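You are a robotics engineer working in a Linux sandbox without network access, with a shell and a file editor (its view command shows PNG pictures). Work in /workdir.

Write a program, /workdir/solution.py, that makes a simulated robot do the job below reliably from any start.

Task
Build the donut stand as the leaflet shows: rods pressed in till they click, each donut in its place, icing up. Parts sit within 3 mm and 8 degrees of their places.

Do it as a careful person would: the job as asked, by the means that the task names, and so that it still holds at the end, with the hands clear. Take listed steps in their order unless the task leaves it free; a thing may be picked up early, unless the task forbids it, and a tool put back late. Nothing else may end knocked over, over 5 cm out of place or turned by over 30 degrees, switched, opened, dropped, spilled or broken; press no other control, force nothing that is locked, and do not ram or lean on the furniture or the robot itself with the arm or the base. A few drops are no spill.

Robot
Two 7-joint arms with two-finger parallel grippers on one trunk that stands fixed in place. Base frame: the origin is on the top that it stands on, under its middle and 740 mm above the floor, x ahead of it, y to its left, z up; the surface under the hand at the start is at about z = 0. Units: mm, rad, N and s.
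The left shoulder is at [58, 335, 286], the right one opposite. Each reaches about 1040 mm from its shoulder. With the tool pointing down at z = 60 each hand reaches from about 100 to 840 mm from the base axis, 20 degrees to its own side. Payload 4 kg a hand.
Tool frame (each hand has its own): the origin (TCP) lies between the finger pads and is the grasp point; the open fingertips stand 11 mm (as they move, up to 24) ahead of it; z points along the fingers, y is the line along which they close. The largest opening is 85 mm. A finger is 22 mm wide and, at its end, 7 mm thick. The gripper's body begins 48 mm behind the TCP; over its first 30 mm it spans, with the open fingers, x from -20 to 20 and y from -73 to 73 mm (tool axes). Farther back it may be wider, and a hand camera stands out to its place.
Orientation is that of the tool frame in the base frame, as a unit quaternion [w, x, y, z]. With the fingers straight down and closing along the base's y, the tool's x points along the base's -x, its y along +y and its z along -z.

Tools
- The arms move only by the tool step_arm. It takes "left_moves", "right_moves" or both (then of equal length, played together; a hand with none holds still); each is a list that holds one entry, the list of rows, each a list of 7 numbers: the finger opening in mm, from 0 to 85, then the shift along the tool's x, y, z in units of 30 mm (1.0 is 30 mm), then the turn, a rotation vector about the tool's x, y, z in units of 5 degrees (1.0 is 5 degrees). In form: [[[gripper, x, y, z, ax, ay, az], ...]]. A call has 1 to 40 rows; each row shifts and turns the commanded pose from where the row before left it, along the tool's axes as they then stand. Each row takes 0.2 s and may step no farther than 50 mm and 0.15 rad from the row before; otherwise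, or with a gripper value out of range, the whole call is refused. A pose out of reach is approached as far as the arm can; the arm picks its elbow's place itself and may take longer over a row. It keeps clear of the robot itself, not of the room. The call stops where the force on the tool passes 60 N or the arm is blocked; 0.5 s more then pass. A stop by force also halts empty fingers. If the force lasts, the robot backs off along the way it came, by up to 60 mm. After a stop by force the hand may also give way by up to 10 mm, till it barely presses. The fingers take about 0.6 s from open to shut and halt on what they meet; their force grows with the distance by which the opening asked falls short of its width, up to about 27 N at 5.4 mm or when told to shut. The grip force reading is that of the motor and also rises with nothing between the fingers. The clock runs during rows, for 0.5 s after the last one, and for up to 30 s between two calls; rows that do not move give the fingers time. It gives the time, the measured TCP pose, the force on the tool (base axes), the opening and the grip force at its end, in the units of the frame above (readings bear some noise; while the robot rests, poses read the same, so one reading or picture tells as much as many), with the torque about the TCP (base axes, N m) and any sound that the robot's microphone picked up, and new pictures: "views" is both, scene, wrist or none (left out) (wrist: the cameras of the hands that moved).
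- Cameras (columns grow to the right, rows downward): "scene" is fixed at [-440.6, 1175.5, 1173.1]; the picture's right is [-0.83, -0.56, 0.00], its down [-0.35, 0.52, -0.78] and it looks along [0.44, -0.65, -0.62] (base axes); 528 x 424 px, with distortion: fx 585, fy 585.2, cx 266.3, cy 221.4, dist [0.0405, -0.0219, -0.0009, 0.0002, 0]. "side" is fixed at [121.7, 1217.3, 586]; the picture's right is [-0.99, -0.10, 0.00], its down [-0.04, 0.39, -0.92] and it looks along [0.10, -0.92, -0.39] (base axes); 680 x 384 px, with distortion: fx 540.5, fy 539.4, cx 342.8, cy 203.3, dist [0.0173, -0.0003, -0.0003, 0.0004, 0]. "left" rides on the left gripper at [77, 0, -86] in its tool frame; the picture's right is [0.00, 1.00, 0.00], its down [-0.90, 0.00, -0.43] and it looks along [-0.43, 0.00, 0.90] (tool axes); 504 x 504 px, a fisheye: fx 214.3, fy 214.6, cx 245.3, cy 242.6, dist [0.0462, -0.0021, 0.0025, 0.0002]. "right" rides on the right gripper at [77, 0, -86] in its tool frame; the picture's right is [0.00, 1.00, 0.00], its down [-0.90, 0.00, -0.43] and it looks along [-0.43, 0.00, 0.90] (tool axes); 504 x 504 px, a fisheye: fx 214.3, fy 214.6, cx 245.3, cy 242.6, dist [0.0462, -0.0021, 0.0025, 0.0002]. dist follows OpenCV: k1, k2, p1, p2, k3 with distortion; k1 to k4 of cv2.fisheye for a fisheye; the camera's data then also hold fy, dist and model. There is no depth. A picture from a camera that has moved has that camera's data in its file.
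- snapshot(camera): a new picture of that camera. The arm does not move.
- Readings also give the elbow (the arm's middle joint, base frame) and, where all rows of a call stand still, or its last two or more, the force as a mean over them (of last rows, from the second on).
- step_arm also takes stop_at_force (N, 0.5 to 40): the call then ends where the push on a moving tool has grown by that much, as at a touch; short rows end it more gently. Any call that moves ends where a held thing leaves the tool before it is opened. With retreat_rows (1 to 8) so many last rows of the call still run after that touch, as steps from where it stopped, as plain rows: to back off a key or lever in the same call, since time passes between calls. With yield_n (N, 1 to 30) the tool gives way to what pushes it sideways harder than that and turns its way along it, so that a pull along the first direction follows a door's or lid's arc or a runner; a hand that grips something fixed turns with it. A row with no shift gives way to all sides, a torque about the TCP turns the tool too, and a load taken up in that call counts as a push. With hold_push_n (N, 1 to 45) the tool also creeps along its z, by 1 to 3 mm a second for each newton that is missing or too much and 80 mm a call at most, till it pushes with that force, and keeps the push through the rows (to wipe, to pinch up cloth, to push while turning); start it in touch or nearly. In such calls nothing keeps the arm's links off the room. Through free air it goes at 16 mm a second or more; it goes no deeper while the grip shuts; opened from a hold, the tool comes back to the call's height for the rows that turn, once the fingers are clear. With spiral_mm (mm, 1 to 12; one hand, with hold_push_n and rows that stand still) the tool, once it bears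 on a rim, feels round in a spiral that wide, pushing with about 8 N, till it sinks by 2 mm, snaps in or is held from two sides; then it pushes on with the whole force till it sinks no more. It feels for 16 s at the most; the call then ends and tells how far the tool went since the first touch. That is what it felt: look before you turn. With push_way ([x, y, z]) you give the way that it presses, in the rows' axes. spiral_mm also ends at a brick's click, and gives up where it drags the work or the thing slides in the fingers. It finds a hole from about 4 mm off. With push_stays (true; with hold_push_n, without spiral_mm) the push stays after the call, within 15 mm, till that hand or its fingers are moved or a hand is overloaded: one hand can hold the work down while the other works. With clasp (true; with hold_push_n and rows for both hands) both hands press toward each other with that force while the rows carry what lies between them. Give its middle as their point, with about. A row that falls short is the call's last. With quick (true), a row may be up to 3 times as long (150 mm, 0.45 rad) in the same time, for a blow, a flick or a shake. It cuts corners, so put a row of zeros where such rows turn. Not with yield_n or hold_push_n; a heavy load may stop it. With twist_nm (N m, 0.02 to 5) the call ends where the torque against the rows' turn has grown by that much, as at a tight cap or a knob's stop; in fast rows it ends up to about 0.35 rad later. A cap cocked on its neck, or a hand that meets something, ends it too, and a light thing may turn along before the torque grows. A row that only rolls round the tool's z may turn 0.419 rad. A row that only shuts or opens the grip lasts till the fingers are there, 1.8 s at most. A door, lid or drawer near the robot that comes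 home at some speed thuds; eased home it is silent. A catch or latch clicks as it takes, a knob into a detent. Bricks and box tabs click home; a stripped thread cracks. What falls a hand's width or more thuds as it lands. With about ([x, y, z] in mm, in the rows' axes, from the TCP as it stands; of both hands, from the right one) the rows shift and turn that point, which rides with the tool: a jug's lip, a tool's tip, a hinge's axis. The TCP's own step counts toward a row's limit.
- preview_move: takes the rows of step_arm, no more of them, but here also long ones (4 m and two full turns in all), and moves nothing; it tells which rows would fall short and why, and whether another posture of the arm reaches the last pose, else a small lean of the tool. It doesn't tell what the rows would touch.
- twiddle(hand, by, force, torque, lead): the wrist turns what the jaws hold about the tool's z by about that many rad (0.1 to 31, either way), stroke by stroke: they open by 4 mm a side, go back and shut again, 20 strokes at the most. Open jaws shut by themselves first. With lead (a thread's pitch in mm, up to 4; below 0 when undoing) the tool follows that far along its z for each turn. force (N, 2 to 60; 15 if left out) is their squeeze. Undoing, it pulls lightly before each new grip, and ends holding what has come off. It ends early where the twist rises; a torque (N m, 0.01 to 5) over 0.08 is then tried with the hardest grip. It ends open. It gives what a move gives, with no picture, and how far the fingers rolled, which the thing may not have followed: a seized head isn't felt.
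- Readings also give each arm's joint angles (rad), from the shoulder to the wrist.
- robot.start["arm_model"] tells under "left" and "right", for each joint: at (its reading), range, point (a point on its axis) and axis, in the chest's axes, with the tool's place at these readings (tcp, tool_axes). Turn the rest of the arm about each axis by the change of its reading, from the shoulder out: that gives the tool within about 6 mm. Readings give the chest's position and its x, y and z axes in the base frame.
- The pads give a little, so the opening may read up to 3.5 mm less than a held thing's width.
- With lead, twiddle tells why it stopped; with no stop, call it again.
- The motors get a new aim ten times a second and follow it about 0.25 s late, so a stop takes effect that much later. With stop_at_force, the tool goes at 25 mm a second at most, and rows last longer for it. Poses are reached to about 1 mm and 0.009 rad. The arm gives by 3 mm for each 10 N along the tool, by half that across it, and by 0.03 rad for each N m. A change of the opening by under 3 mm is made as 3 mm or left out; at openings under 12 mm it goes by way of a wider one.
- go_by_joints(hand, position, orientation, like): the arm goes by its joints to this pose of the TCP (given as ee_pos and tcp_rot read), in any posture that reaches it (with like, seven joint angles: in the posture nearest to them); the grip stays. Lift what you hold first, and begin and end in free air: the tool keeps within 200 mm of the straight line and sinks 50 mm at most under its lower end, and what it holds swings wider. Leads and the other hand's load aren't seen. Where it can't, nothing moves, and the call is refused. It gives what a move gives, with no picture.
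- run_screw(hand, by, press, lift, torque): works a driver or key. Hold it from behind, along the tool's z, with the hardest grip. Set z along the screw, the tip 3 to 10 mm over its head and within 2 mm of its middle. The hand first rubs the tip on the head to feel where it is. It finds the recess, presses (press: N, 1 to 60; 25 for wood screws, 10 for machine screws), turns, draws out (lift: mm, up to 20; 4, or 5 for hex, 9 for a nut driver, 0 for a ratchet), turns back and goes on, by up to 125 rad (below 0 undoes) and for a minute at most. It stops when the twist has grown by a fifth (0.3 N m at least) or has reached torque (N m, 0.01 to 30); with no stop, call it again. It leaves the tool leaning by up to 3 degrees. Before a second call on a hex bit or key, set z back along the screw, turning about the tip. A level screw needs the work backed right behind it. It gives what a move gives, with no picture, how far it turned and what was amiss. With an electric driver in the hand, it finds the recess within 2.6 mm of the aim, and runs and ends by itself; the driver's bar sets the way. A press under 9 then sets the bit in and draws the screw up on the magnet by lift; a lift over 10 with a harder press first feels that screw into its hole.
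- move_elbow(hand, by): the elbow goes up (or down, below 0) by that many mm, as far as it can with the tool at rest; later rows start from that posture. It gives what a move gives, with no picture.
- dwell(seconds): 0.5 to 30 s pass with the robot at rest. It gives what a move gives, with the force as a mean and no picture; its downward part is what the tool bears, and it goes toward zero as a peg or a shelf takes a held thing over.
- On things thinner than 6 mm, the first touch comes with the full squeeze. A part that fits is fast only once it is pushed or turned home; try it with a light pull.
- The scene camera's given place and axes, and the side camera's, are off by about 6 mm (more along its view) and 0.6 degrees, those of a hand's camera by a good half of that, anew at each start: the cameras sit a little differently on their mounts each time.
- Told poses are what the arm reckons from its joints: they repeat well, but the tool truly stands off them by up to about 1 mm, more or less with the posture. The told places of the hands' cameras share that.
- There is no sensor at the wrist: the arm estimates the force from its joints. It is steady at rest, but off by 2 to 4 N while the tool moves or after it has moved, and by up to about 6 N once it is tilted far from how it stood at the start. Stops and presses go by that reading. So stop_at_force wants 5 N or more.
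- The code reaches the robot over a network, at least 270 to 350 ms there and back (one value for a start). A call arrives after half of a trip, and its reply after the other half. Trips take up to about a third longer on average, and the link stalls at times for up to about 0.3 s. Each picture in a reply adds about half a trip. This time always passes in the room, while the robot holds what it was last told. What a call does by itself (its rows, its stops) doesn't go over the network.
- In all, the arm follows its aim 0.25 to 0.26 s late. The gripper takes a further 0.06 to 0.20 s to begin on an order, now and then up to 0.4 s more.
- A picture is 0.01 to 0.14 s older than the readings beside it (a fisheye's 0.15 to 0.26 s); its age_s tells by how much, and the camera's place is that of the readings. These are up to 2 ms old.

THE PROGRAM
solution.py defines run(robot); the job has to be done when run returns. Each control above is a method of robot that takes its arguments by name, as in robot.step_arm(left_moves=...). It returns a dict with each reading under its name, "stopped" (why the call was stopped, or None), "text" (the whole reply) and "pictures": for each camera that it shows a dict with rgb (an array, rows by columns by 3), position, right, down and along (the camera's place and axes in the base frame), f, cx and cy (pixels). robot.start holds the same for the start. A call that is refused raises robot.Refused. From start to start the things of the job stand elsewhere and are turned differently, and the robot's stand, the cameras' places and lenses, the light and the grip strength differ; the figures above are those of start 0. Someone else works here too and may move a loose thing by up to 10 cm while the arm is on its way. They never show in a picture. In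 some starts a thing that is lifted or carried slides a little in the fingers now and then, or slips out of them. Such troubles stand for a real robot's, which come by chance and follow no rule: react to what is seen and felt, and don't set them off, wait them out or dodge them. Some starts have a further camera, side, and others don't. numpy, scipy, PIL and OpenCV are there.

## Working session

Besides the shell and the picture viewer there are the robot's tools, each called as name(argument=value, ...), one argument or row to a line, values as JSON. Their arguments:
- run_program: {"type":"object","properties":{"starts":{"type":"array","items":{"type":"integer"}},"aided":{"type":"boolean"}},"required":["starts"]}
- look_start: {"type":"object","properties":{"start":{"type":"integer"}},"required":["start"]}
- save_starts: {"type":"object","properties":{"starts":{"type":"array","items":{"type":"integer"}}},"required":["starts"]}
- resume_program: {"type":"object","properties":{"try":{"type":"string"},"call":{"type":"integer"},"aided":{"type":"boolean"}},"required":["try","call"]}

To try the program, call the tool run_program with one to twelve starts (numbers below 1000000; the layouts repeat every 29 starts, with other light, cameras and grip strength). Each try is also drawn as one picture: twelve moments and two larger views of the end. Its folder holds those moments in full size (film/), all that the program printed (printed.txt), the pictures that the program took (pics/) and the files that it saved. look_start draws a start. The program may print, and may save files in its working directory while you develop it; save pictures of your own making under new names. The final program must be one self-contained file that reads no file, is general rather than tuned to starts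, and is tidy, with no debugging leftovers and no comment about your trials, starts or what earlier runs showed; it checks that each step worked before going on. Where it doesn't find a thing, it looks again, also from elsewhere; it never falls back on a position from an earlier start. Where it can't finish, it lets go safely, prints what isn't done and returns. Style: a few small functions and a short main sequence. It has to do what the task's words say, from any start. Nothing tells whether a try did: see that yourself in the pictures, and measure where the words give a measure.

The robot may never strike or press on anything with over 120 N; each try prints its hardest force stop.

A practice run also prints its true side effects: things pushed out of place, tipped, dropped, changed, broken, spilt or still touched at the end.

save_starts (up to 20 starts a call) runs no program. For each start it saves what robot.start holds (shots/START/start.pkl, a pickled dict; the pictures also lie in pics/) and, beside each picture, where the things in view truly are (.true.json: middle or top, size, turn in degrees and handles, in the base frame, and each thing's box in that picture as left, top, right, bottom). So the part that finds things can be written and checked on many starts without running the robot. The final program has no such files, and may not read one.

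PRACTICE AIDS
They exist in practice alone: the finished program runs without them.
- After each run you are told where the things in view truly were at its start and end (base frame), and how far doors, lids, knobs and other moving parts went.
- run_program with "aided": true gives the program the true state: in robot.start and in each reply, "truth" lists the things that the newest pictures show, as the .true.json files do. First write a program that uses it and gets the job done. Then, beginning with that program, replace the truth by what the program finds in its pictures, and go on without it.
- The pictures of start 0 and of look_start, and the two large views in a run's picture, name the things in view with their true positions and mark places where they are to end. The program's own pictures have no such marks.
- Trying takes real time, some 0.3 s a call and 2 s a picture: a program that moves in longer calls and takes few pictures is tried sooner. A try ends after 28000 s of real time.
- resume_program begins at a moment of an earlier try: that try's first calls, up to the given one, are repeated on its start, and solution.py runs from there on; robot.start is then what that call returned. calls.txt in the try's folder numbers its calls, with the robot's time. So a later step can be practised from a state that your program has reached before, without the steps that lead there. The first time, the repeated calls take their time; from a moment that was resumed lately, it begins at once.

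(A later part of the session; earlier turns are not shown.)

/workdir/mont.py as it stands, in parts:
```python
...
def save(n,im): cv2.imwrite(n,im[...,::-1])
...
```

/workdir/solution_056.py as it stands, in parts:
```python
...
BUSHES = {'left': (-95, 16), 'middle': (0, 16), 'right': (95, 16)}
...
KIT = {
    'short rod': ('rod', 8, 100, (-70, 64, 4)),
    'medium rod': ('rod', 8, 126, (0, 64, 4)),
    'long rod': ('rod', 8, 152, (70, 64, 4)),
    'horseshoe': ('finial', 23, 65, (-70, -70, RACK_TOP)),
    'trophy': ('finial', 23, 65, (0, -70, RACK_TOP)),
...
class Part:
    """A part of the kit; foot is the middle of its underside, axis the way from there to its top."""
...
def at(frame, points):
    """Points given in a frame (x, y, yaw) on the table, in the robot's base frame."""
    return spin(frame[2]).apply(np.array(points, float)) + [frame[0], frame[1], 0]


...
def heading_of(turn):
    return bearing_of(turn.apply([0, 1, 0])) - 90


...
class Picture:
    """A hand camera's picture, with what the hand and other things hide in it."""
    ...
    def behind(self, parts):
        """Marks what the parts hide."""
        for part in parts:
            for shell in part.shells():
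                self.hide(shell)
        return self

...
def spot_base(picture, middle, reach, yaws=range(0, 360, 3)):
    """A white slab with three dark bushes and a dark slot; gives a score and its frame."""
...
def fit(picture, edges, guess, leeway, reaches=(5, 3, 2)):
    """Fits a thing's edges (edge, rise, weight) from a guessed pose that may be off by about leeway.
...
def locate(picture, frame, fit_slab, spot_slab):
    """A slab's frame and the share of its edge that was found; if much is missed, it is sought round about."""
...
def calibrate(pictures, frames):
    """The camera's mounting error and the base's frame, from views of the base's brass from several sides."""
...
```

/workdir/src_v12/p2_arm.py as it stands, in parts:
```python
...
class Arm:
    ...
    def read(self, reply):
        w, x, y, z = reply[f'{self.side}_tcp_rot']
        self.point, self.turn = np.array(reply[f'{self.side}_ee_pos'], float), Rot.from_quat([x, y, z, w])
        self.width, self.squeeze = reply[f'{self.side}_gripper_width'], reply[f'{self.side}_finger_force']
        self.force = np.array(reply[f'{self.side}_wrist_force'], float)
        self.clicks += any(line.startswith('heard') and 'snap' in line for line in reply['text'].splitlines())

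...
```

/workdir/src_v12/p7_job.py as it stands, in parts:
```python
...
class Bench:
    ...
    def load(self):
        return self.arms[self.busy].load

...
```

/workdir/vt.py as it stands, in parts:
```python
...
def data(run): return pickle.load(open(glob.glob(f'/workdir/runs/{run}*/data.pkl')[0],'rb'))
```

```bash
cd /workdir && cat src/dbg.py | head -120; cat build.sh; ls shots | head -3; python3 - <<'EOF'
import json,glob
f=sorted(glob.glob('/workdir/shots/*/pics/*.true.json'))[0]
print(open(f).read()[:700])
EOF
```

```text
import pickle as _pk, traceback as _tb
_LOG=open('log.txt','w'); _DATA=[]; _S={'n':0,'t':0,'bench':None}
_SKIP=('chest','ee_pos','tcp_rot','wrist_force','ft_torque','gripper_width','finger_force','time_s','elbow','joint angles','joints allow','mean force')
def _f(a):
    if isinstance(a,(np.ndarray,list,tuple)): return '['+' '.join(_f(x) for x in a)+']'
    return f'{a:.2f}' if isinstance(a,(float,np.floating)) else str(a)
def _r(v): return ' '.join(f'{x:.1f}' for x in v)
def note(*a): _LOG.write(f"#{_S['n']} t{_S['t']:.0f} "+' '.join(_f(x) for x in a)+'\n'); _LOG.flush()
class _Spy:
    def __init__(s,r): s.r=r; s.start=r.start; s.Refused=r.Refused
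    def __getattr__(s,k):
        def call(**kw):
            try: rep=getattr(s.r,k)(**kw)
            except s.Refused as e: _S['n']+=1; note('REFUSED',k,e); raise
            _S['n']+=1; _S['t']=rep.get('time_s',_S['t']); _S['truth']=rep.get('truth')
            if k!='snapshot':
                x=' | '.join(l.split('; the comm')[0] for l in rep['text'].split('\n') if l.strip() and not any(q in l for q in _SKIP))
                side=kw.get('hand') or ('left' if 'left_moves' in kw else 'right' if 'right_moves' in kw else _S['bench'].busy)
                if k!='preview_move': note(' .',k[:4],side[0],_r(rep[side+'_ee_pos']),'F',_r(rep[side+'_wrist_force']),'w',rep[side+'_gripper_width'],rep[side+'_finger_force'],_r(rep[side+'_joint angles'])+' e%.0f'%rep[side+'_elbow'][2],x[:400])
                else: note(' . preview',x[:200])
            return rep
        return call
_look=Arm.look
def _spy_look(arm):
    p=_look(arm); b=_S['bench']
    _DATA.append(dict(n=_S['n'],side=arm.side,pic=p.shot,point=arm.point,turn=arm.turn.as_quat(),width=arm.width,mounting=arm.mounting.copy(),truth=_S['truth'],base=b.base,rack=b.rack,
        loose=[(q.name,q.foot.copy(),q.yaw) for q in b.loose],built=[(q.name,q.foot.copy(),q.yaw) for q in b.built],step=_S.get('step')))
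    note('picture',len(_DATA)-1)
    return p
Arm.look=_spy_look
_init=Bench.__init__
def _spy_init(b,r): _init(b,r); _S['bench']=b
Bench.__init__=_spy_init
_STATES={}
def _state(b):
    P=lambda ps:[(q.name,q.foot.tolist(),float(q.yaw)) for q in ps]
    return dict(arms={k:(a.aim.tolist(),a.facing.as_quat().tolist(),float(a.opening),a.mounting.tolist()) for k,a in b.arms.items()},
        base=b.base.tolist(),rack=b.rack.tolist(),busy=b.busy,loose=P(b.loose),built=P(b.built),fences=[tuple(map(float,f)) for f in b.fences],tray=[t.tolist() for t in b.tray])
_do=do_step
_FIRST=len(RESUME[1]['built']) if RESUME else 0
def do_step(b,name,place):
    k=_S['k']=_S.get('k',-1)+1
    if k<_FIRST or COUNT and k>=_FIRST+COUNT: return
    _S['step']=(name,place); _STATES[len(b.built)]=(_S['n'],_state(b)); _pk.dump(_STATES,open('states.pkl','wb'))
    note('STEP',len(b.built),name,place)
    if RESUME and len(RESUME)>2 and k==_FIRST:
        for a in b.arms.values(): a.aim,a.facing,a.opening=a.point,a.turn,float(np.clip(a.width,0,85))
        b.busy=RESUME[2]; b.setbacks[name]+=1
        try: free_hand(b); make_good(b,name,place)
        except Trouble as t: note('TROUBLE',t); free_hand(b)
    return _do(b,name,place)
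if RESUME:
    _S['n']=RESUME[0]
    def survey(b):
        st=RESUME[1]
        for k,(aim,q,o,m) in st['arms'].items():
            a=b.arms[k]; a.aim,a.facing,a.opening=np.array(aim),Rot.from_quat(q),o; a.mounting[:]=m
        b.base,b.rack,b.busy,b.fences=np.array(st['base']),np.array(st['rack']),st['busy'],st['fences']
        b.tray=[np.array(t) for t in st.get('tray',[])]
        b.loose,b.built=([Part(n,np.array(f),y) for n,f,y in st[k]] for k in ('loose','built'))
_run=run
def run(robot):
    try: _run(_Spy(robot))
    except Exception: print(_tb.format_exc()[-900:])
    finally: _pk.dump(_DATA,open('data.pkl','wb'))
#!/bin/bash
# ./build.sh [final] | [RUN STEP [COUNT]]
cd /workdir
if [ "$1" = final ]; then cat src/p[0-9]*.py | grep -v '^ *note(' | sed -e :a -e '/^\n*$/{$d;N;ba' -e '}' > solution.py; exit; fi
cat src/p[0-9]*.py > solution.py
python3 - "$@" >> solution.py <<'P'
import sys,pickle,glob
a=sys.argv[1:]; R=None; C=0
if a and a[0]!='-':
    d=glob.glob(f'/workdir/runs/{a[0]}*')[0]; R=pickle.load(open(d+'/states.pkl','rb'))[int(a[1])]
    L=open(d+'/log.txt').read().split('\n'); T=[l.split()[1] for l in L if l.startswith(f'#{R[0]} ')][0]
    print('resume',d,'log call',R[0],T,[l for l in open(d+'/calls.txt').read().split('\n') if l and abs(float(l.split()[1])-float(T[1:]))<0.6],file=sys.stderr)
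if len(a)>2: C=int(a[2])
if len(a)>3: R=(int(a[3]),R[1],a[4])
print(f'RESUME={R!r}\nCOUNT={C}')
P
cat src/dbg.py >> solution.py
python3 -m py_compile solution.py
0
1
10
{"time_s": 0.0, "things": [{"name": "marble base", "centre": [279.0, 38.0, 12.0], "size": [290.0, 135.0, 24.0], "yaw": -113.0, "tilt": 0, "foot_top_z": [0.0, 24.0], "box": [21, -12, 232, 168]}, {"name": "oak disc", "centre": [269.0, -210.0, 26.0], "size": [56.0, 53.0, 11.0], "yaw": -70.0, "tilt": 0, "foot_top_z": [20.0, 31.0], "box": [3, 77, 41, 127]}, {"name": "strawberry ring donut", "centre": [320.0, 414.0, 18.0], "size": [54.0, 51.0, 26.0], "yaw": -129.0, "tilt": 0, "foot_top_z": [5.0, 31.0], "box": [348, 70, 393, 116]}, {"name": "vanilla ring donut", "centre": [399.0, 414.0, 18.0], "size": [54.0, 51.0, 26.0], "yaw": -82.0, "tilt": 0, "foot_top_z": [5.0, 31.0], "box": [349, 122, 387, 162
```

```bash
cd /workdir && python3 - <<'EOF'
from PIL import Image, ImageDraw
import glob,json
import numpy as np
W=Image.new('RGB',(5*380,2*380))
for n,k in enumerate(range(127,137)):
    fs=sorted(glob.glob(f'/workdir/runs/056_start{k}/pics/*.png'))
    im=Image.open(fs[-1]).convert('RGB').resize((380,380))
    ImageDraw.Draw(im).text((4,4),str(k),fill='yellow')
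    W.paste(im,(n%5*380,n//5*380))
W.save('/tmp/signs.png')
EOF
```

```text
(no output)
```

View /tmp/signs.png

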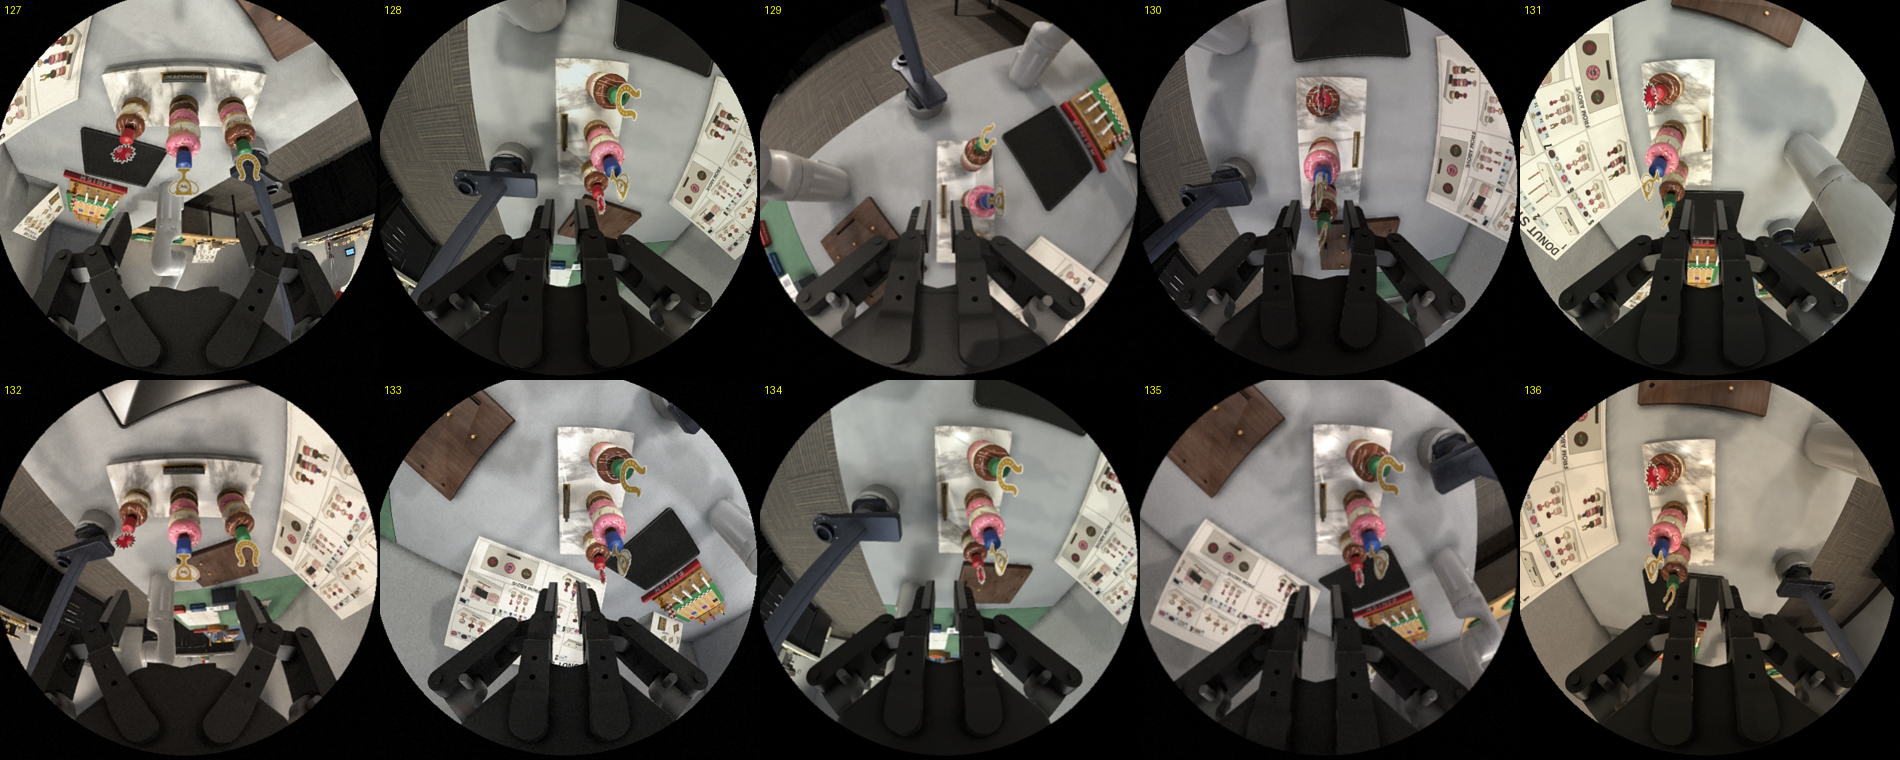

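```bash
cd /workdir && python3 - <<'EOF'
from PIL import Image, ImageDraw
import glob,json
import numpy as np
C={127:(185,76),128:(565-380,132),129:(944-760,203),130:(1356-1140,150),131:(1705-1520,130),132:(183,470-380),133:(567-380,502-380),134:(943-760,500-380),135:(1323-1140,502-380),136:(1708-1520,512-380)}
W=Image.new('RGB',(5*380,2*380))
for n,k in enumerate(range(127,137)):
    fs=sorted(glob.glob(f'/workdir/runs/056_start{k}/pics/*.png'))
    x,y=np.array(C[k])*504/380
    im=Image.open(fs[-1]).convert('RGB').crop((int(x-45),int(y-45),int(x+45),int(y+45))).resize((380,380),Image.BICUBIC)
    ImageDraw.Draw(im).text((4,4),str(k),fill='red')
    W.paste(im,(n%5*380,n//5*380))
W.save('/tmp/signs2.png')
EOF
```

```text
(no output)
```

View /tmp/signs2.png

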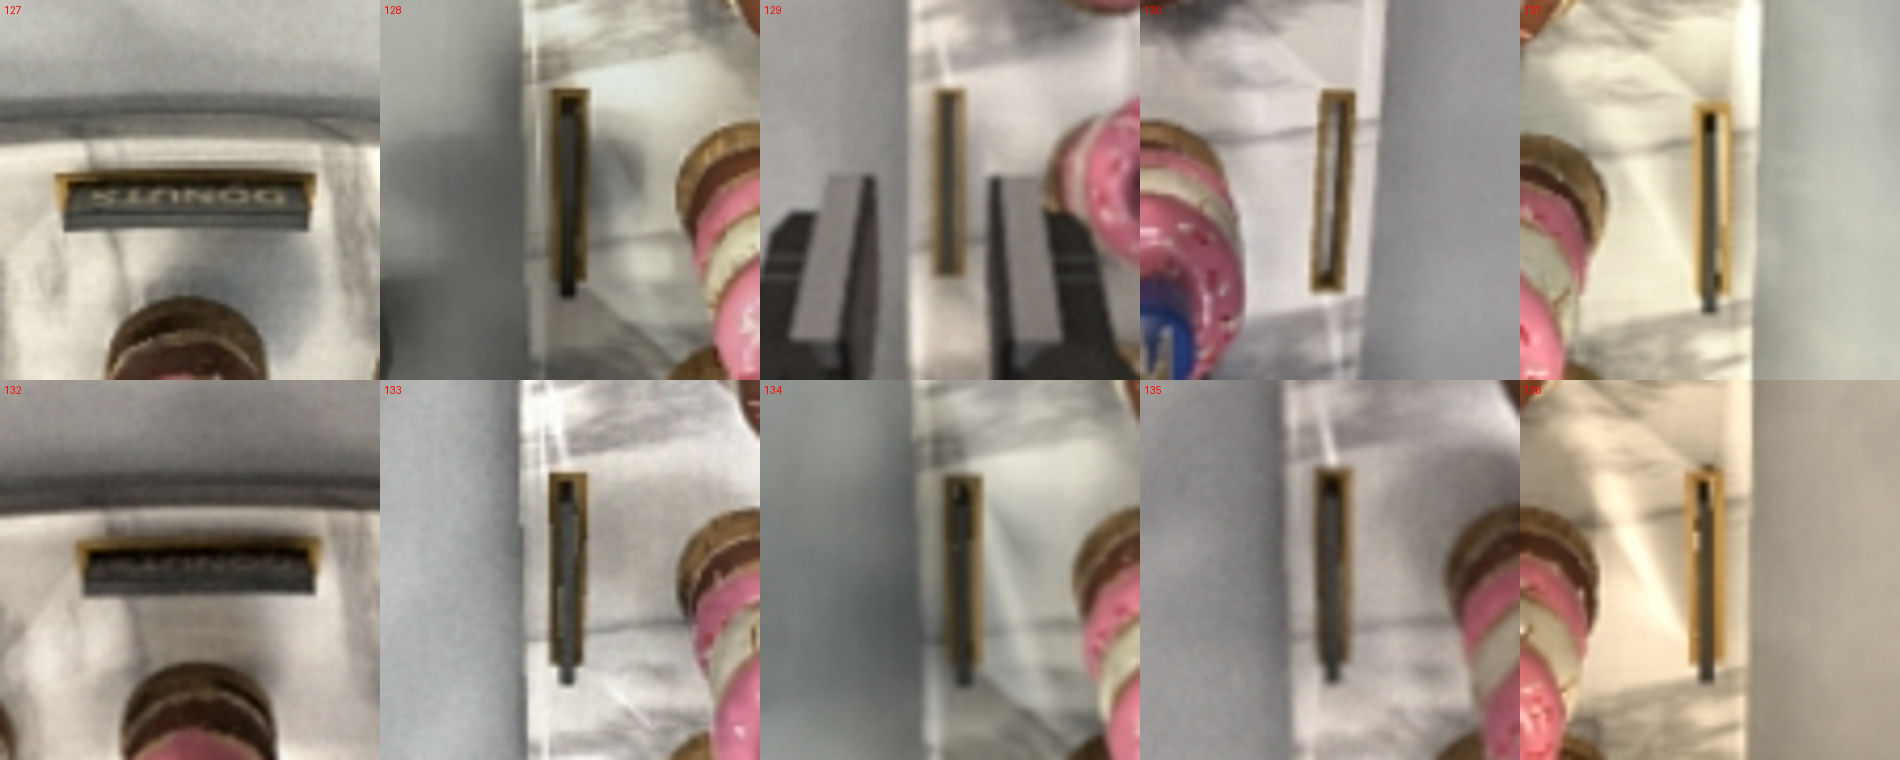

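```bash
cd /workdir && cat > off.py <<'EOF'
import pickle,glob,sys,numpy as np
from scipy.optimize import least_squares
loc=np.array([[-95,16],[0,16],[95,16]])
def bushes(x):
    a=np.radians(x[2]); R=np.array([[np.cos(a),-np.sin(a)],[np.sin(a),np.cos(a)]]); return loc@R.T+x[:2]
allo=[]
for f in sorted(glob.glob('runs/*/data.pkl')):
    if int(f[5:8])<int(sys.argv[1]): continue
    try: D=pickle.load(open(f,'rb'))
    except Exception as e: continue
    best=None
    for d in D:
        T=d.get('truth')
        if not T: continue
        if isinstance(T,dict): T=T.get('things',T)
        b=[t for t in T if t['name']=='marble base']
        if not b: continue
        b=b[0]; x0=np.array([*b['centre'][:2],b['yaw']]); B=bushes(x0)
        on=[t for t in T if t['name']!='marble base' and np.linalg.norm(B-t['centre'][:2],axis=1).min()<6 and t['centre'][2]<180]
        if best is None or len(on)>=len(best[1]): best=(x0,on)
    if not best or len(best[1])<8: continue
    x0,on=best; B=bushes(x0); idx=[np.linalg.norm(B-t['centre'][:2],axis=1).argmin() for t in on]
    x=least_squares(lambda x:np.concatenate([x-x0]+[(bushes(x)[i]-t['centre'][:2])*(0.8 if 'finial' in t['name'] else 0.3) for i,t in zip(idx,on) if 'donut' not in t['name']]),x0).x
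    B=bushes(x)
    o=[(round(float(np.linalg.norm(B[i]-t['centre'][:2])),1),t['tilt'],t['centre'][2]) for i,t in zip(idx,on) if 'donut' in t['name']]
    allo+=o
    print(f[5:-9],sorted(o)[::-1][:3])
o=np.array(allo); print(len(o),np.histogram(o[:,0],np.arange(0,4.6,0.25))[0], np.bincount(o[:,1].astype(int)))
EOF
python3 off.py 20 | tail -70
```

```text
020_start1 [(2.3, 0, 100.0), (2.3, 0, 48.0), (2.0, 0, 74.0)]
020_start2 [(2.4, 0, 74.0), (1.3, 0, 100.0), (1.2, 0, 48.0)]
020_start3 [(2.8, 0, 48.0), (2.1, 0, 48.0), (1.2, 0, 74.0)]
020_start4 [(2.3, 0, 126.0), (2.2, 0, 74.0), (2.2, 0, 48.0)]
020_start5 [(2.3, 0, 100.0), (1.3, 0, 74.0), (1.2, 0, 74.0)]
023_start10 [(2.1, 0, 74.0), (2.0, 0, 74.0), (1.7, 0, 48.0)]
023_start11 [(2.5, 0, 74.0), (2.4, 0, 48.0), (2.1, 0, 74.0)]
023_start14 [(2.5, 0, 74.0), (2.1, 0, 48.0), (2.1, 0, 48.0)]
023_start15 [(2.3, 0, 48.0), (2.1, 0, 100.0), (1.1, 0, 100.0)]
023_start16 [(2.1, 0, 74.0), (1.9, 0, 126.0), (1.4, 0, 100.0)]
023_start17 [(2.5, 0, 74.0), (1.8, 0, 74.0), (1.6, 0, 74.0)]
023_start18 [(2.5, 0, 100.0), (2.0, 0, 48.0), (1.5, 0, 74.0)]
023_start9 [(1.7, 0, 100.0), (1.5, 0, 100.0), (1.3, 0, 48.0)]
028_start11 [(2.1, 0, 126.0), (1.7, 0, 100.0), (1.6, 0, 74.0)]
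028_start13 [(2.7, 0, 100.0), (1.8, 0, 100.0), (1.6, 0, 74.0)]
030_start0 [(1.6, 0, 74.0), (1.1, 0, 100.0), (0.9, 0, 48.0)]
030_start19 [(2.0, 0, 48.0), (1.9, 0, 48.0), (1.6, 0, 100.0)]
038_start12 [(1.5, 0, 74.0), (1.2, 0, 48.0), (1.1, 0, 74.0)]
038_start20 [(2.4, 0, 48.0), (2.2, 0, 100.0), (1.5, 0, 126.0)]
038_start21 [(2.3, 0, 74.0), (2.3, 0, 48.0), (2.2, 0, 126.0)]
038_start22 [(1.9, 0, 48.0), (1.9, 0, 48.0), (1.7, 0, 48.0)]
038_start23 [(2.6, 0, 74.0), (2.1, 0, 100.0), (2.1, 0, 74.0)]
038_start24 [(2.4, 0, 100.0), (2.4, 0, 48.0), (2.3, 0, 74.0)]
038_start25 [(2.6, 0, 100.0), (2.4, 0, 48.0), (1.7, 0, 74.0)]
038_start26 [(2.9, 0, 100.0), (2.7, 0, 100.0), (2.3, 0, 74.0)]
038_start27 [(2.2, 0, 100.0), (2.1, 0, 74.0), (1.9, 0, 126.0)]
046_start100 [(1.8, 0, 74.0), (1.6, 0, 48.0), (1.3, 0, 48.0)]
046_start101 [(1.8, 0, 48.0), (1.6, 0, 74.0), (1.0, 0, 74.0)]
046_start102 [(1.7, 0, 74.0), (1.2, 0, 48.0), (1.1, 0, 74.0)]
046_start103 [(2.3, 0, 48.0), (2.0, 0, 100.0), (1.2, 0, 74.0)]
046_start104 [(1.8, 0, 74.0), (1.6, 0, 48.0), (1.5, 0, 100.0)]
046_start105 [(2.2, 0, 100.0), (2.2, 0, 74.0), (2.2, 0, 48.0)]
046_start23 [(2.0, 0, 74.0), (1.9, 0, 48.0), (1.3, 0, 74.0)]
046_start26 [(2.2, 0, 100.0), (2.1, 0, 100.0), (1.9, 0, 74.0)]
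046_start8 [(2.0, 0, 100.0), (1.8, 0, 100.0), (1.5, 0, 74.0)]
048_start106 [(2.4, 0, 48.0), (1.9, 0, 74.0), (1.9, 0, 48.0)]
048_start107 [(2.6, 0, 100.0), (2.5, 0, 48.0), (2.2, 0, 48.0)]
048_start108 [(1.9, 0, 126.0), (1.9, 0, 74.0), (1.9, 0, 74.0)]
048_start109 [(2.7, 0, 74.0), (2.1, 0, 48.0), (1.5, 0, 74.0)]
049_start110 [(2.8, 0, 48.0), (2.6, 0, 48.0), (2.5, 0, 48.0)]
049_start111 [(2.9, 0, 48.0), (2.3, 0, 74.0), (1.7, 0, 126.0)]
049_start112 [(2.6, 0, 126.0), (2.6, 0, 48.0), (1.8, 0, 100.0)]
049_start113 [(3.5, 0, 126.0), (2.1, 0, 100.0), (1.0, 0, 100.0)]
049_start114 [(2.8, 0, 100.0), (2.6, 0, 48.0), (2.1, 0, 48.0)]
053_start119 [(1.7, 0, 100.0), (1.4, 0, 48.0), (1.3, 0, 74.0)]
053_start120 [(2.5, 0, 48.0), (2.5, 0, 48.0), (2.3, 0, 74.0)]
053_start121 [(4.1, 0, 63.0), (2.7, 0, 74.0), (2.5, 0, 37.0)]
053_start122 [(2.3, 0, 74.0), (2.3, 0, 48.0), (1.5, 0, 74.0)]
055_start123 [(2.6, 0, 74.0), (2.4, 0, 48.0), (1.9, 0, 74.0)]
055_start124 [(2.7, 0, 48.0), (2.6, 0, 48.0), (1.8, 0, 74.0)]
055_start125 [(2.7, 0, 74.0), (1.4, 0, 48.0), (1.1, 0, 126.0)]
055_start126 [(1.8, 0, 74.0), (1.4, 0, 74.0), (1.4, 0, 48.0)]
453 [14 20 52 54 86 47 52 30 43 24 24  5  0  0  1  0  1  0] [453]
```

```bash
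cd /workdir && head -c 1500 runs/056_start130/calls.txt; echo; wc -l runs/056_start130/calls.txt; cat runs/056_start130/printed.txt; cat runs/056_start133/printed.txt; ls runs/056_start130/pics | grep png | tr '\n' ' '
```

```text
1 0.9 s step_arm
2 1.9 s step_arm
3 9.6 s go_by_joints
4 15.2 s go_by_joints
5 15.6 s snapshot
6 20.5 s go_by_joints
7 20.8 s snapshot
8 25.9 s go_by_joints
9 31.4 s go_by_joints
10 31.7 s snapshot
11 43.3 s go_by_joints
12 43.6 s preview_move
13 44.6 s step_arm
14 44.9 s snapshot
15 46.7 s step_arm
16 47.0 s snapshot
17 48.8 s step_arm
18 54.8 s go_by_joints
19 55.1 s preview_move
20 56.5 s step_arm
21 56.8 s snapshot
22 58.8 s step_arm
23 63.9 s go_by_joints
24 64.2 s preview_move
25 65.9 s step_arm
26 66.2 s snapshot
27 68.2 s step_arm
28 80.6 s go_by_joints
29 80.9 s preview_move
30 83.2 s step_arm
31 83.6 s snapshot
32 86.3 s step_arm
33 98.6 s go_by_joints
34 106.8 s go_by_joints
35 107.1 s preview_move
36 108.2 s step_arm
37 108.5 s snapshot
38 110.3 s step_arm
39 110.6 s snapshot
40 112.5 s step_arm
41 126.1 s go_by_joints
42 126.5 s preview_move
43 127.9 s step_arm
44 128.2 s snapshot
45 130.1 s step_arm
46 137.4 s go_by_joints
47 137.8 s preview_move
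48 139.2 s step_arm
49 139.5 s snapshot
50 141.3 s step_arm
51 149.7 s go_by_joints
52 150.0 s preview_move
53 151.6 s step_arm
54 152.0 s snapshot
55 154.7 s step_arm
56 158.8 s go_by_joints
57 159.1 s preview_move
58 161.5 s step_arm
59 161.8 s snapshot
60 163.8 s step_arm
61 168.9 s step_arm
62 181.1 s go_by_joints
63 181.4 s preview_move
64 182.7 s step_arm
65 184.1 s step_arm
66 184.4 s snapshot
67 185.7 s step_arm
68 186.7 s step_arm
69 187.7 s step_arm
70 190.1 s step_arm
71 191.9 s step_arm
72 193.6 s dwell
73 1
972 runs/056_start130/calls.txt
The medium rod (left): the right hand did not get to [211. -58. 162.] (out of reach).
The disc (middle): it is not where it should be.
The rose (right): it does not come to rest in its place.
The donut stand is built.
The vanilla (middle): it is not where it should be.
The strawberry (middle): it slipped out of the fingers.
The donut stand is built.
000_left.png 000_right.png 000_scene.png 000_side.png 007_right.png 010_right.png 015_left.png 020_left.png 022_left.png 029_left.png 036_left.png 042_left.png 051_right.png 053_right.png 060_right.png 066_right.png 072_right.png 078_right.png 087_right.png 1004_left.png 1018_left.png 1026_left.png 110_right.png 124_right.png 126_right.png 130_left.png 136_right.png 138_right.png 140_right.png 142_right.png 149_right.png 151_right.png 153_right.png 155_right.png 164_right.png 165_right.png 181_right.png 186_right.png 197_right.png 206_right.png 221_right.png 226_right.png 240_right.png 248_right.png 263_right.png 269_right.png 289_right.png 297_right.png 303_right.png 313_right.png 323_right.png 324_right.png 332_right.png 337_right.png 342_right.png 344_right.png 347_left.png 353_left.png 359_left.png 369_left.png 379_left.png 380_left.png 388_left.png 393_left.png 403_left.png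 413_left.png 414_left.png 422_left.png 428_left.png 445_left.png 447_left.png 456_left.png 457_left.png 465_left.png 470_left.png 488_left.png 490_left.png 499_left.png 500_left.png 508_left.png 513_left.png 528_left.png 531_left.png 539_left.png 540_left.png 549_right.png 554_right.png 568_right.png 570_right.png 578_right.png 579_right.png 587_right.png 593_right.png 606_right.png 608_right.png 616_right.png 617_right.png 625_right.png 631_right.png 646_right.png 648_right.png 656_right.png 657_right.png 667_left.png 672_left.png 685_left.png 688_left.png 697_left.png 698_left.png 708_right.png 713_right.png 726_right.png 728_right.png 736_right.png 737_right.png 746_right.png 751_right.png 764_right.png 766_right.png 775_right.png 776_right.png 786_left.png 800_left.png 845_left.png 855_right.png 857_right.png 860_left.png 865_left.png 867_left.png 869_left.png 871_left.png 878_left.png 892_left.png 901_left.png 918_left.png 932_left.png 940_left.png 958_left.png 972_left.png 986_left.png 
```

View /workdir/runs/056_start130/film.png

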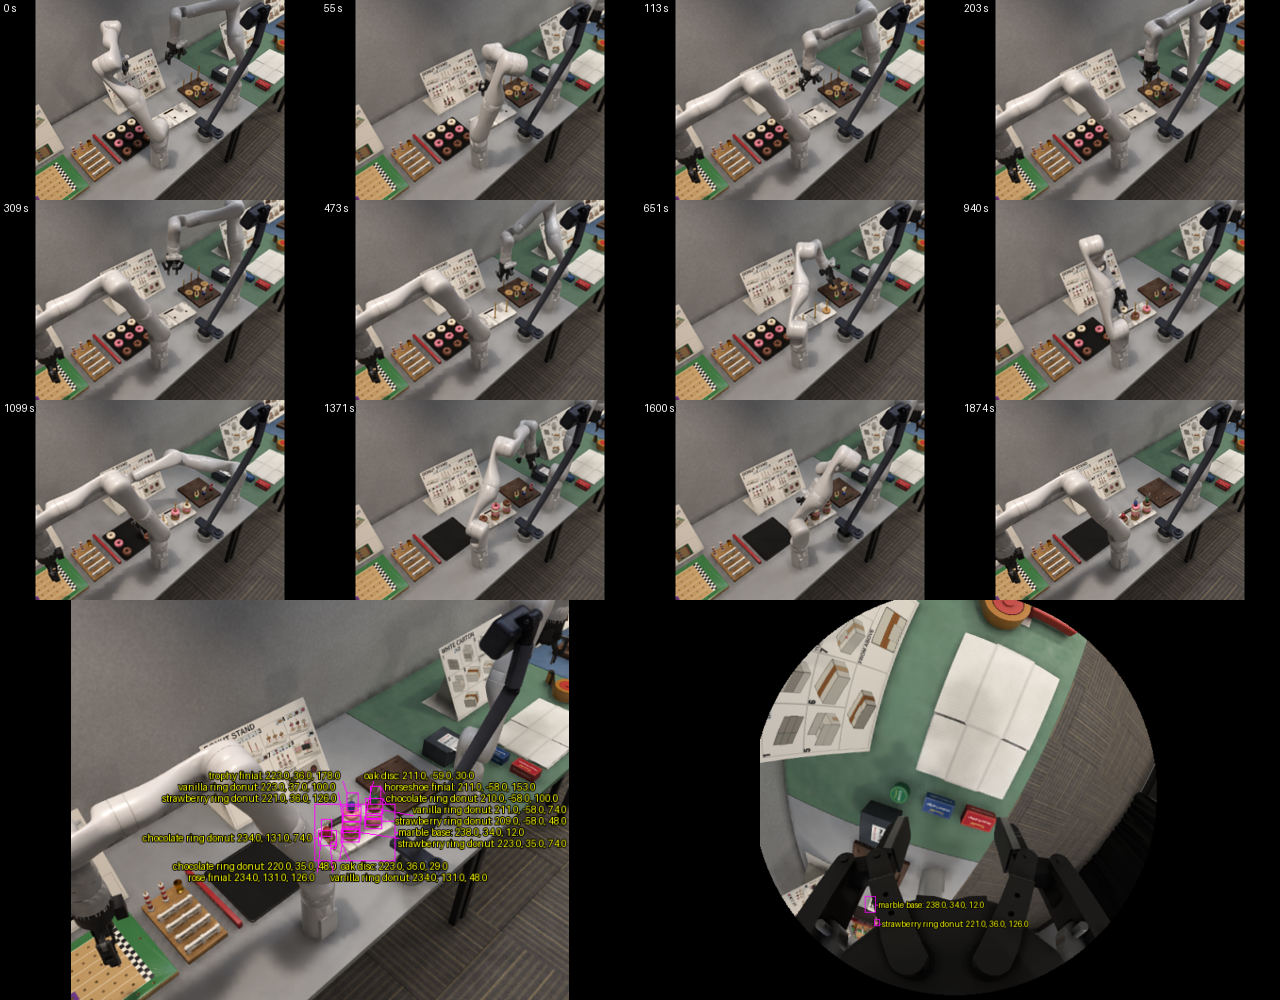

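```bash
cd /workdir && python3 - <<'EOF'
from PIL import Image, ImageDraw
fs=['130/pics/786_left','130/pics/800_left','130/pics/845_left','130/pics/892_left','130/pics/303_right','130/pics/313_right','130/pics/289_right','130/pics/297_right']
W=Image.new('RGB',(4*480,2*480))
for n,f in enumerate(fs):
    im=Image.open(f'runs/056_start{f}.png').convert('RGB').crop((72,20,432,380)).resize((480,480),Image.BICUBIC)
    ImageDraw.Draw(im).text((4,4),f,fill='red')
    W.paste(im,(n%4*480,n//4*480))
W.save('/tmp/a.png')
EOF
awk '$1>=730 && $1<=815' runs/056_start130/calls.txt | awk '{printf "%s:%s:%s ", $1,$2,substr($4,1,4)}'; echo; awk '$1>=72 && $1<=125' runs/056_start130/calls.txt | awk '{printf "%s:%s:%s ", $1,$2,substr($4,1,4)}'
```

```text
730:1383.3:step 731:1385.0:dwel 732:1386.6:step 733:1387.8:step 734:1389.4:step 735:1399.7:go_b 736:1400.0:prev 737:1401.2:step 738:1402.4:step 739:1402.7:snap 740:1404.0:step 741:1405.0:step 742:1408.8:step 743:1410.4:step 744:1411.4:step 745:1412.5:step 746:1414.1:step 747:1415.6:step 748:1416.6:step 749:1417.6:step 750:1419.5:step 751:1420.5:step 752:1421.5:step 753:1423.5:step 754:1425.1:step 755:1426.1:step 756:1427.1:step 757:1428.8:step 758:1430.1:step 759:1431.1:step 760:1432.1:step 761:1434.0:step 762:1435.5:step 763:1436.5:step 764:1437.5:step 765:1439.4:step 766:1440.5:step 767:1441.5:step 768:1443.8:step 769:1444.8:step 770:1445.8:step 771:1447.7:step 772:1449.2:step 773:1450.3:step 774:1451.3:step 775:1452.7:step 776:1455.7:step 777:1457.9:step 778:1459.9:step 779:1470.3:go_b 780:1470.6:prev 781:1472.3:step 782:1474.1:step 783:1474.4:snap 784:1475.8:step 785:1480.2:step 786:1483.6:step 787:1485.4:step 788:1487.4:step 789:1488.6:step 790:1490.2:step 791:1499.7:go_b 792:1503.3:go_b 793:1503.7:snap 794:1508.5:go_b 795:1508.9:snap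 796:1514.1:go_b 797:1519.5:go_b 798:1519.9:snap 799:1530.2:go_b 800:1530.5:prev 801:1531.6:step 802:1531.9:snap 803:1533.8:step 804:1534.1:snap 805:1537.0:step 806:1537.3:snap 807:1539.9:step 808:1540.2:snap 809:1541.6:step 810:1549.5:step 811:1558.6:go_b 812:1558.9:prev 813:1560.5:step 814:1561.5:step 815:1561.8:snap 
72:193.6:dwel 73:195.2:step 74:197.0:step 75:198.3:step 76:202.6:go_b 77:202.9:prev 78:204.1:step 79:205.5:step 80:206.5:step 81:207.7:step 82:221.1:go_b 83:221.4:prev 84:222.6:step 85:224.0:step 86:224.3:snap 87:225.6:step 88:231.8:step 89:232.9:step 90:233.9:step 91:238.1:step 92:240.6:step 93:242.4:step 94:243.6:step 95:245.2:step 96:246.5:step 97:251.5:go_b 98:251.8:snap 99:256.7:go_b 100:257.0:snap 101:262.3:go_b 102:267.7:go_b 103:268.1:snap 104:275.2:go_b 105:282.5:go_b 106:282.9:prev 107:284.3:step 108:284.6:snap 109:286.4:step 110:286.7:snap 111:288.7:step 112:289.0:snap 113:291.0:step 114:291.3:snap 115:293.3:step 116:294.5:step 117:308.8:go_b 118:309.1:prev 119:311.3:step 120:311.6:snap 121:313.5:step 122:313.8:snap 123:315.6:step 124:315.9:snap 125:317.9:step 
```

View /tmp/a.png

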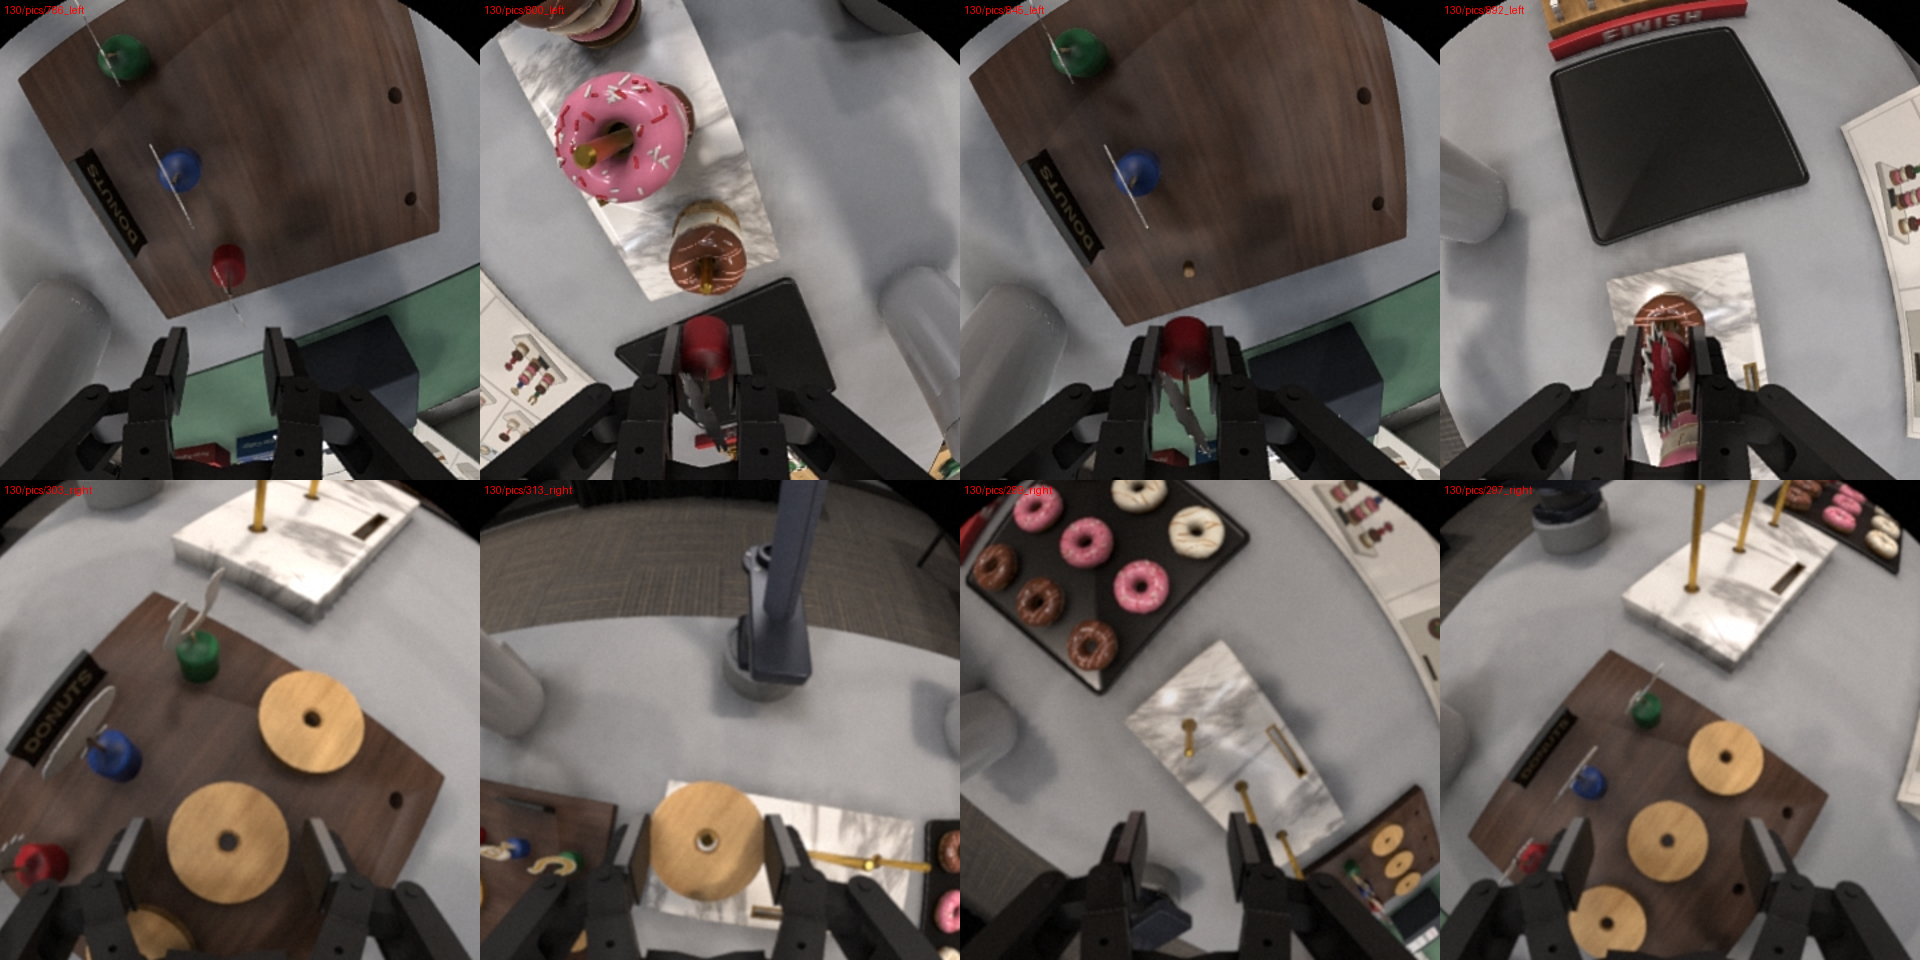

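```bash
cd /workdir && cat runs/056_start130/pics/800_left.json; cat > rp.py <<'EOF'
import json,glob,types,numpy as np,importlib.util,sys
from PIL import Image
spec=importlib.util.spec_from_file_location('S','/workdir/solution_056.py'); S=importlib.util.module_from_spec(spec); sys.modules['S']=S; spec.loader.exec_module(S)
Rot=S.Rot
def pic(f,width=85,mounting=None,S=S):
    j=json.load(open(f+'.json')); j['rgb']=np.array(Image.open(f+'.png').convert('RGB'))
    A=np.array([j['right'],j['down'],j['along']],float)
    T=np.array([[0,1,0],[-0.9,0,-0.43],[-0.43,0,0.9]]); T/=np.linalg.norm(T,axis=1,keepdims=True)
    turn=Rot.from_matrix(A.T@T); point=np.array(j['position'])-turn.apply([77,0,-86])
    j['position']=np.array(j['position'],float)
    arm=types.SimpleNamespace(point=point,turn=turn,width=width,mounting=np.zeros(6) if mounting is None else mounting)
    p=S.Picture(j,arm); p.arm=arm; return p
def calib(run,side,base,S=S):
    fs=[f[:-4] for f in sorted(glob.glob(f'{run}/pics/0[0-6]?_{side}.png')) if int(f.split('/')[-1][:3])>(16 if side=='left' else 44)][:6]
    P=[];Q=[]
    for f in fs:
        p=pic(f,S=S); fr=S.spot_base(p,np.array(base,float),120)[1]
        pose,share=S.fit(p,[(S.BRASS_EDGE,S.BLUE,1)],[*fr,0],[4,4,2,4])
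        if share>0.6: P.append(p);Q.append(pose)
    return S.calibrate(P,Q)
EOF
python3 - <<'EOF'
from rp import *
run='runs/056_start130'
m,b=calib(run,'left',[238,34,83]); print(m,b)
built=[]
for (x,y),names in zip(S.BUSHES.values(),(['medium rod','disc','strawberry','vanilla','chocolate'],['long rod','disc','chocolate','strawberry','vanilla','strawberry'],['short rod','disc','vanilla','chocolate'])):
    z=24
    for n in names:
        built.append(S.Part(n,S.at(b,[x,y,8 if 'rod' in n else z]))); z+=0 if 'rod' in n else S.KIT[n][2]
for f,w in (('775_right',0),('800_left',23),('892_left',23),('901_left',37),('932_left',23),('972_left',23)):
    if 'right' in f: continue
    p=pic(run+'/pics/'+f,w,m).behind(built)
    print(f,p.arm.point.round(1),S.heading_of(p.arm.turn).round(),S.locate(p,b,S.fit_base,S.spot_base))
EOF
```

```text
{"position": [186.0, 45.9, 240.2], "right": [-0.8702, 0.4928, -0.0022], "down": [0.3899, 0.691, 0.6087], "along": [0.3014, 0.5289, -0.7934], "f": 214.3, "cx": 245.3, "cy": 242.6, "fy": 214.6, "dist": [0.0462, -0.0021, 0.0025, 0.0002], "model": "fisheye", "age_s": 0.184}[ 2.90020436e+00  1.46522471e-04 -6.59806434e+00 -1.68111840e-01
  8.59823935e-02 -5.22801968e-02] [237.7347714   33.49558445  82.5831615 ]
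800_left [232.  126.9 172. ] 60.0 (array([237.02080251,  32.51995538,  82.51806321]), np.float64(0.9375))
892_left [230.7 125.7 172.3] -109.0 (array([237.29561066,  33.89502033,  82.6164164 ]), np.float64(1.0))
901_left [232.1 126.4 205.3] -109.0 (array([237.57303472,  34.28919753,  82.70302994]), np.float64(0.96875))
932_left [209.2 -57.9 196.8] -98.0 (array([237.90067363,  34.07088313,  82.5557986 ]), np.float64(0.9710982658959537))
972_left [221.6  35.5 223.2] -98.0 (array([237.51761407,  34.14979499,  82.59258679]), np.float64(0.9647058823529412))
```

```bash
cd /workdir && cat force.sh; cat fl.py; cat seg.sh
```

```text
#!/bin/bash
cd /workdir; ./build.sh - 0 ${2:-0} && cat exp_force.py >> solution.py && echo "FORCE=$1" >> solution.py && python3 -m py_compile solution.py
import sys,glob,re
f=glob.glob(f'runs/{sys.argv[1]}*/log.txt')[0]; on=False; out=[]
for l in open(f):
    w=l.split()
    if len(w)<3: continue
    if ' STEP ' in l and int(w[3])>=int(sys.argv[2] if len(sys.argv)>2 else 15): on=True
    if not on or w[2] in ('.','picture','base','rack','stock','TRUE','REFUSED','set','grip'): continue
    v=[float(x) for x in re.findall(r'-?\d+\.\d+',l)]
    if w[2]=='stray': out.append(f'{w[0]} S{v[0]:.2f}({v[1]:.0f},{v[2]:.0f},{v[3]:.0f}) b{__import__("math").degrees(__import__("math").atan2(v[5],v[4])):.0f} z{v[6]:.2f}')
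    elif w[2]=='take': out.append('take '+' '.join(w[-5:-1])[0]+' '+' '.join(w[-4:-1]))
    elif w[2]=='drag': out.append(f'drag({v[0]:.0f},{v[1]:.0f})dz{v[-1]:.0f}')
    elif w[2]=='tried': out.append(f't{v[5]:.0f}')
    elif w[2]=='pinch': out.append(f'pinch{v[0]:.0f}')
    else: out.append('\n'+' '.join(w[2:])[:70]+'\n  ')
print(re.sub(r'\n\s*\n','\n',' '.join(out)))
#!/bin/bash
# seg.sh RUN FROM TO : log lines by call number
awk -v a=$2 -v b=$3 '{n=substr($1,2)+0} n>=a && n<=b' /workdir/runs/$1*/log.txt | grep -v 'preview every' | sed -E 's/ (-?[0-9]\.[0-9] ){7}e[0-9]+//; s/stopped in row/stop/; s/the force on the tool changed by as much as was asked/force/; s/ \((right|left) hand\)//' | cut -c1-${4:-170}
```

```bash
cd /workdir && cat exp_force.py; sed -n 1,400p src/p9_main.py | grep -n "note(" 
```

```text
_build=build_in; _DROPS=collections.Counter(); _SINCE={}
def build_in(b,place):
    part=b.load.part; arm=b.load.arm; goal=b.goal(part.name,place)
    if _DROPS[part.name]<FORCE.get(part.name,0):
        _DROPS[part.name]+=1; _SINCE[part.name]=b.setbacks[part.name]; rng=np.random.default_rng(int(abs(b.base[0]*1000))+sum(_DROPS.values()))
        s=rng.uniform(0.0,0.9); spot=np.array([*(arm.aim[:2]*(1-s)+s*goal.foot[:2]+rng.uniform(-40,40,2)*s),arm.aim[2]+5])
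        arm.glide(spot,spin(rng.uniform(-70,70)*s)*arm.facing*Rot.from_euler('xy',rng.normal(0,5,2),degrees=True))
        arm.grip(min(85,arm.width+8)); note('FORCED',arm.point)
        raise Slipped('forced drop')
    return _build(b,place)
_ms=measure_stray
def measure_stray(b,name,spot):
    r=_ms(b,name,spot)
    if KIT[name][0]=='finial': note('TRUE',str([(t['centre'],t['yaw'],t['tilt']) for t in _S['truth'] or [] if name in t['name']]))
    return r
_ds=do_step
class _GiveUp(Exception): pass
def do_step(b,name,place):
    try: _ds(b,name,place)
    except (Trouble,_GiveUp) as t: print('GAVE UP',name); note('GAVE UP',name)
_mg=make_good
def make_good(b,name,place):
    if b.setbacks[name]>_SINCE.get(name,0)+3: raise _GiveUp()
    return _mg(b,name,place)
44:        note('TROUBLE again', trouble)
100:    note('stray', name, score, middle, turn.apply(UP), yaw)
200:    note('drag', pushes[start], arm.force, arm.point - way.low)
263:            note('TROUBLE', trouble)
```

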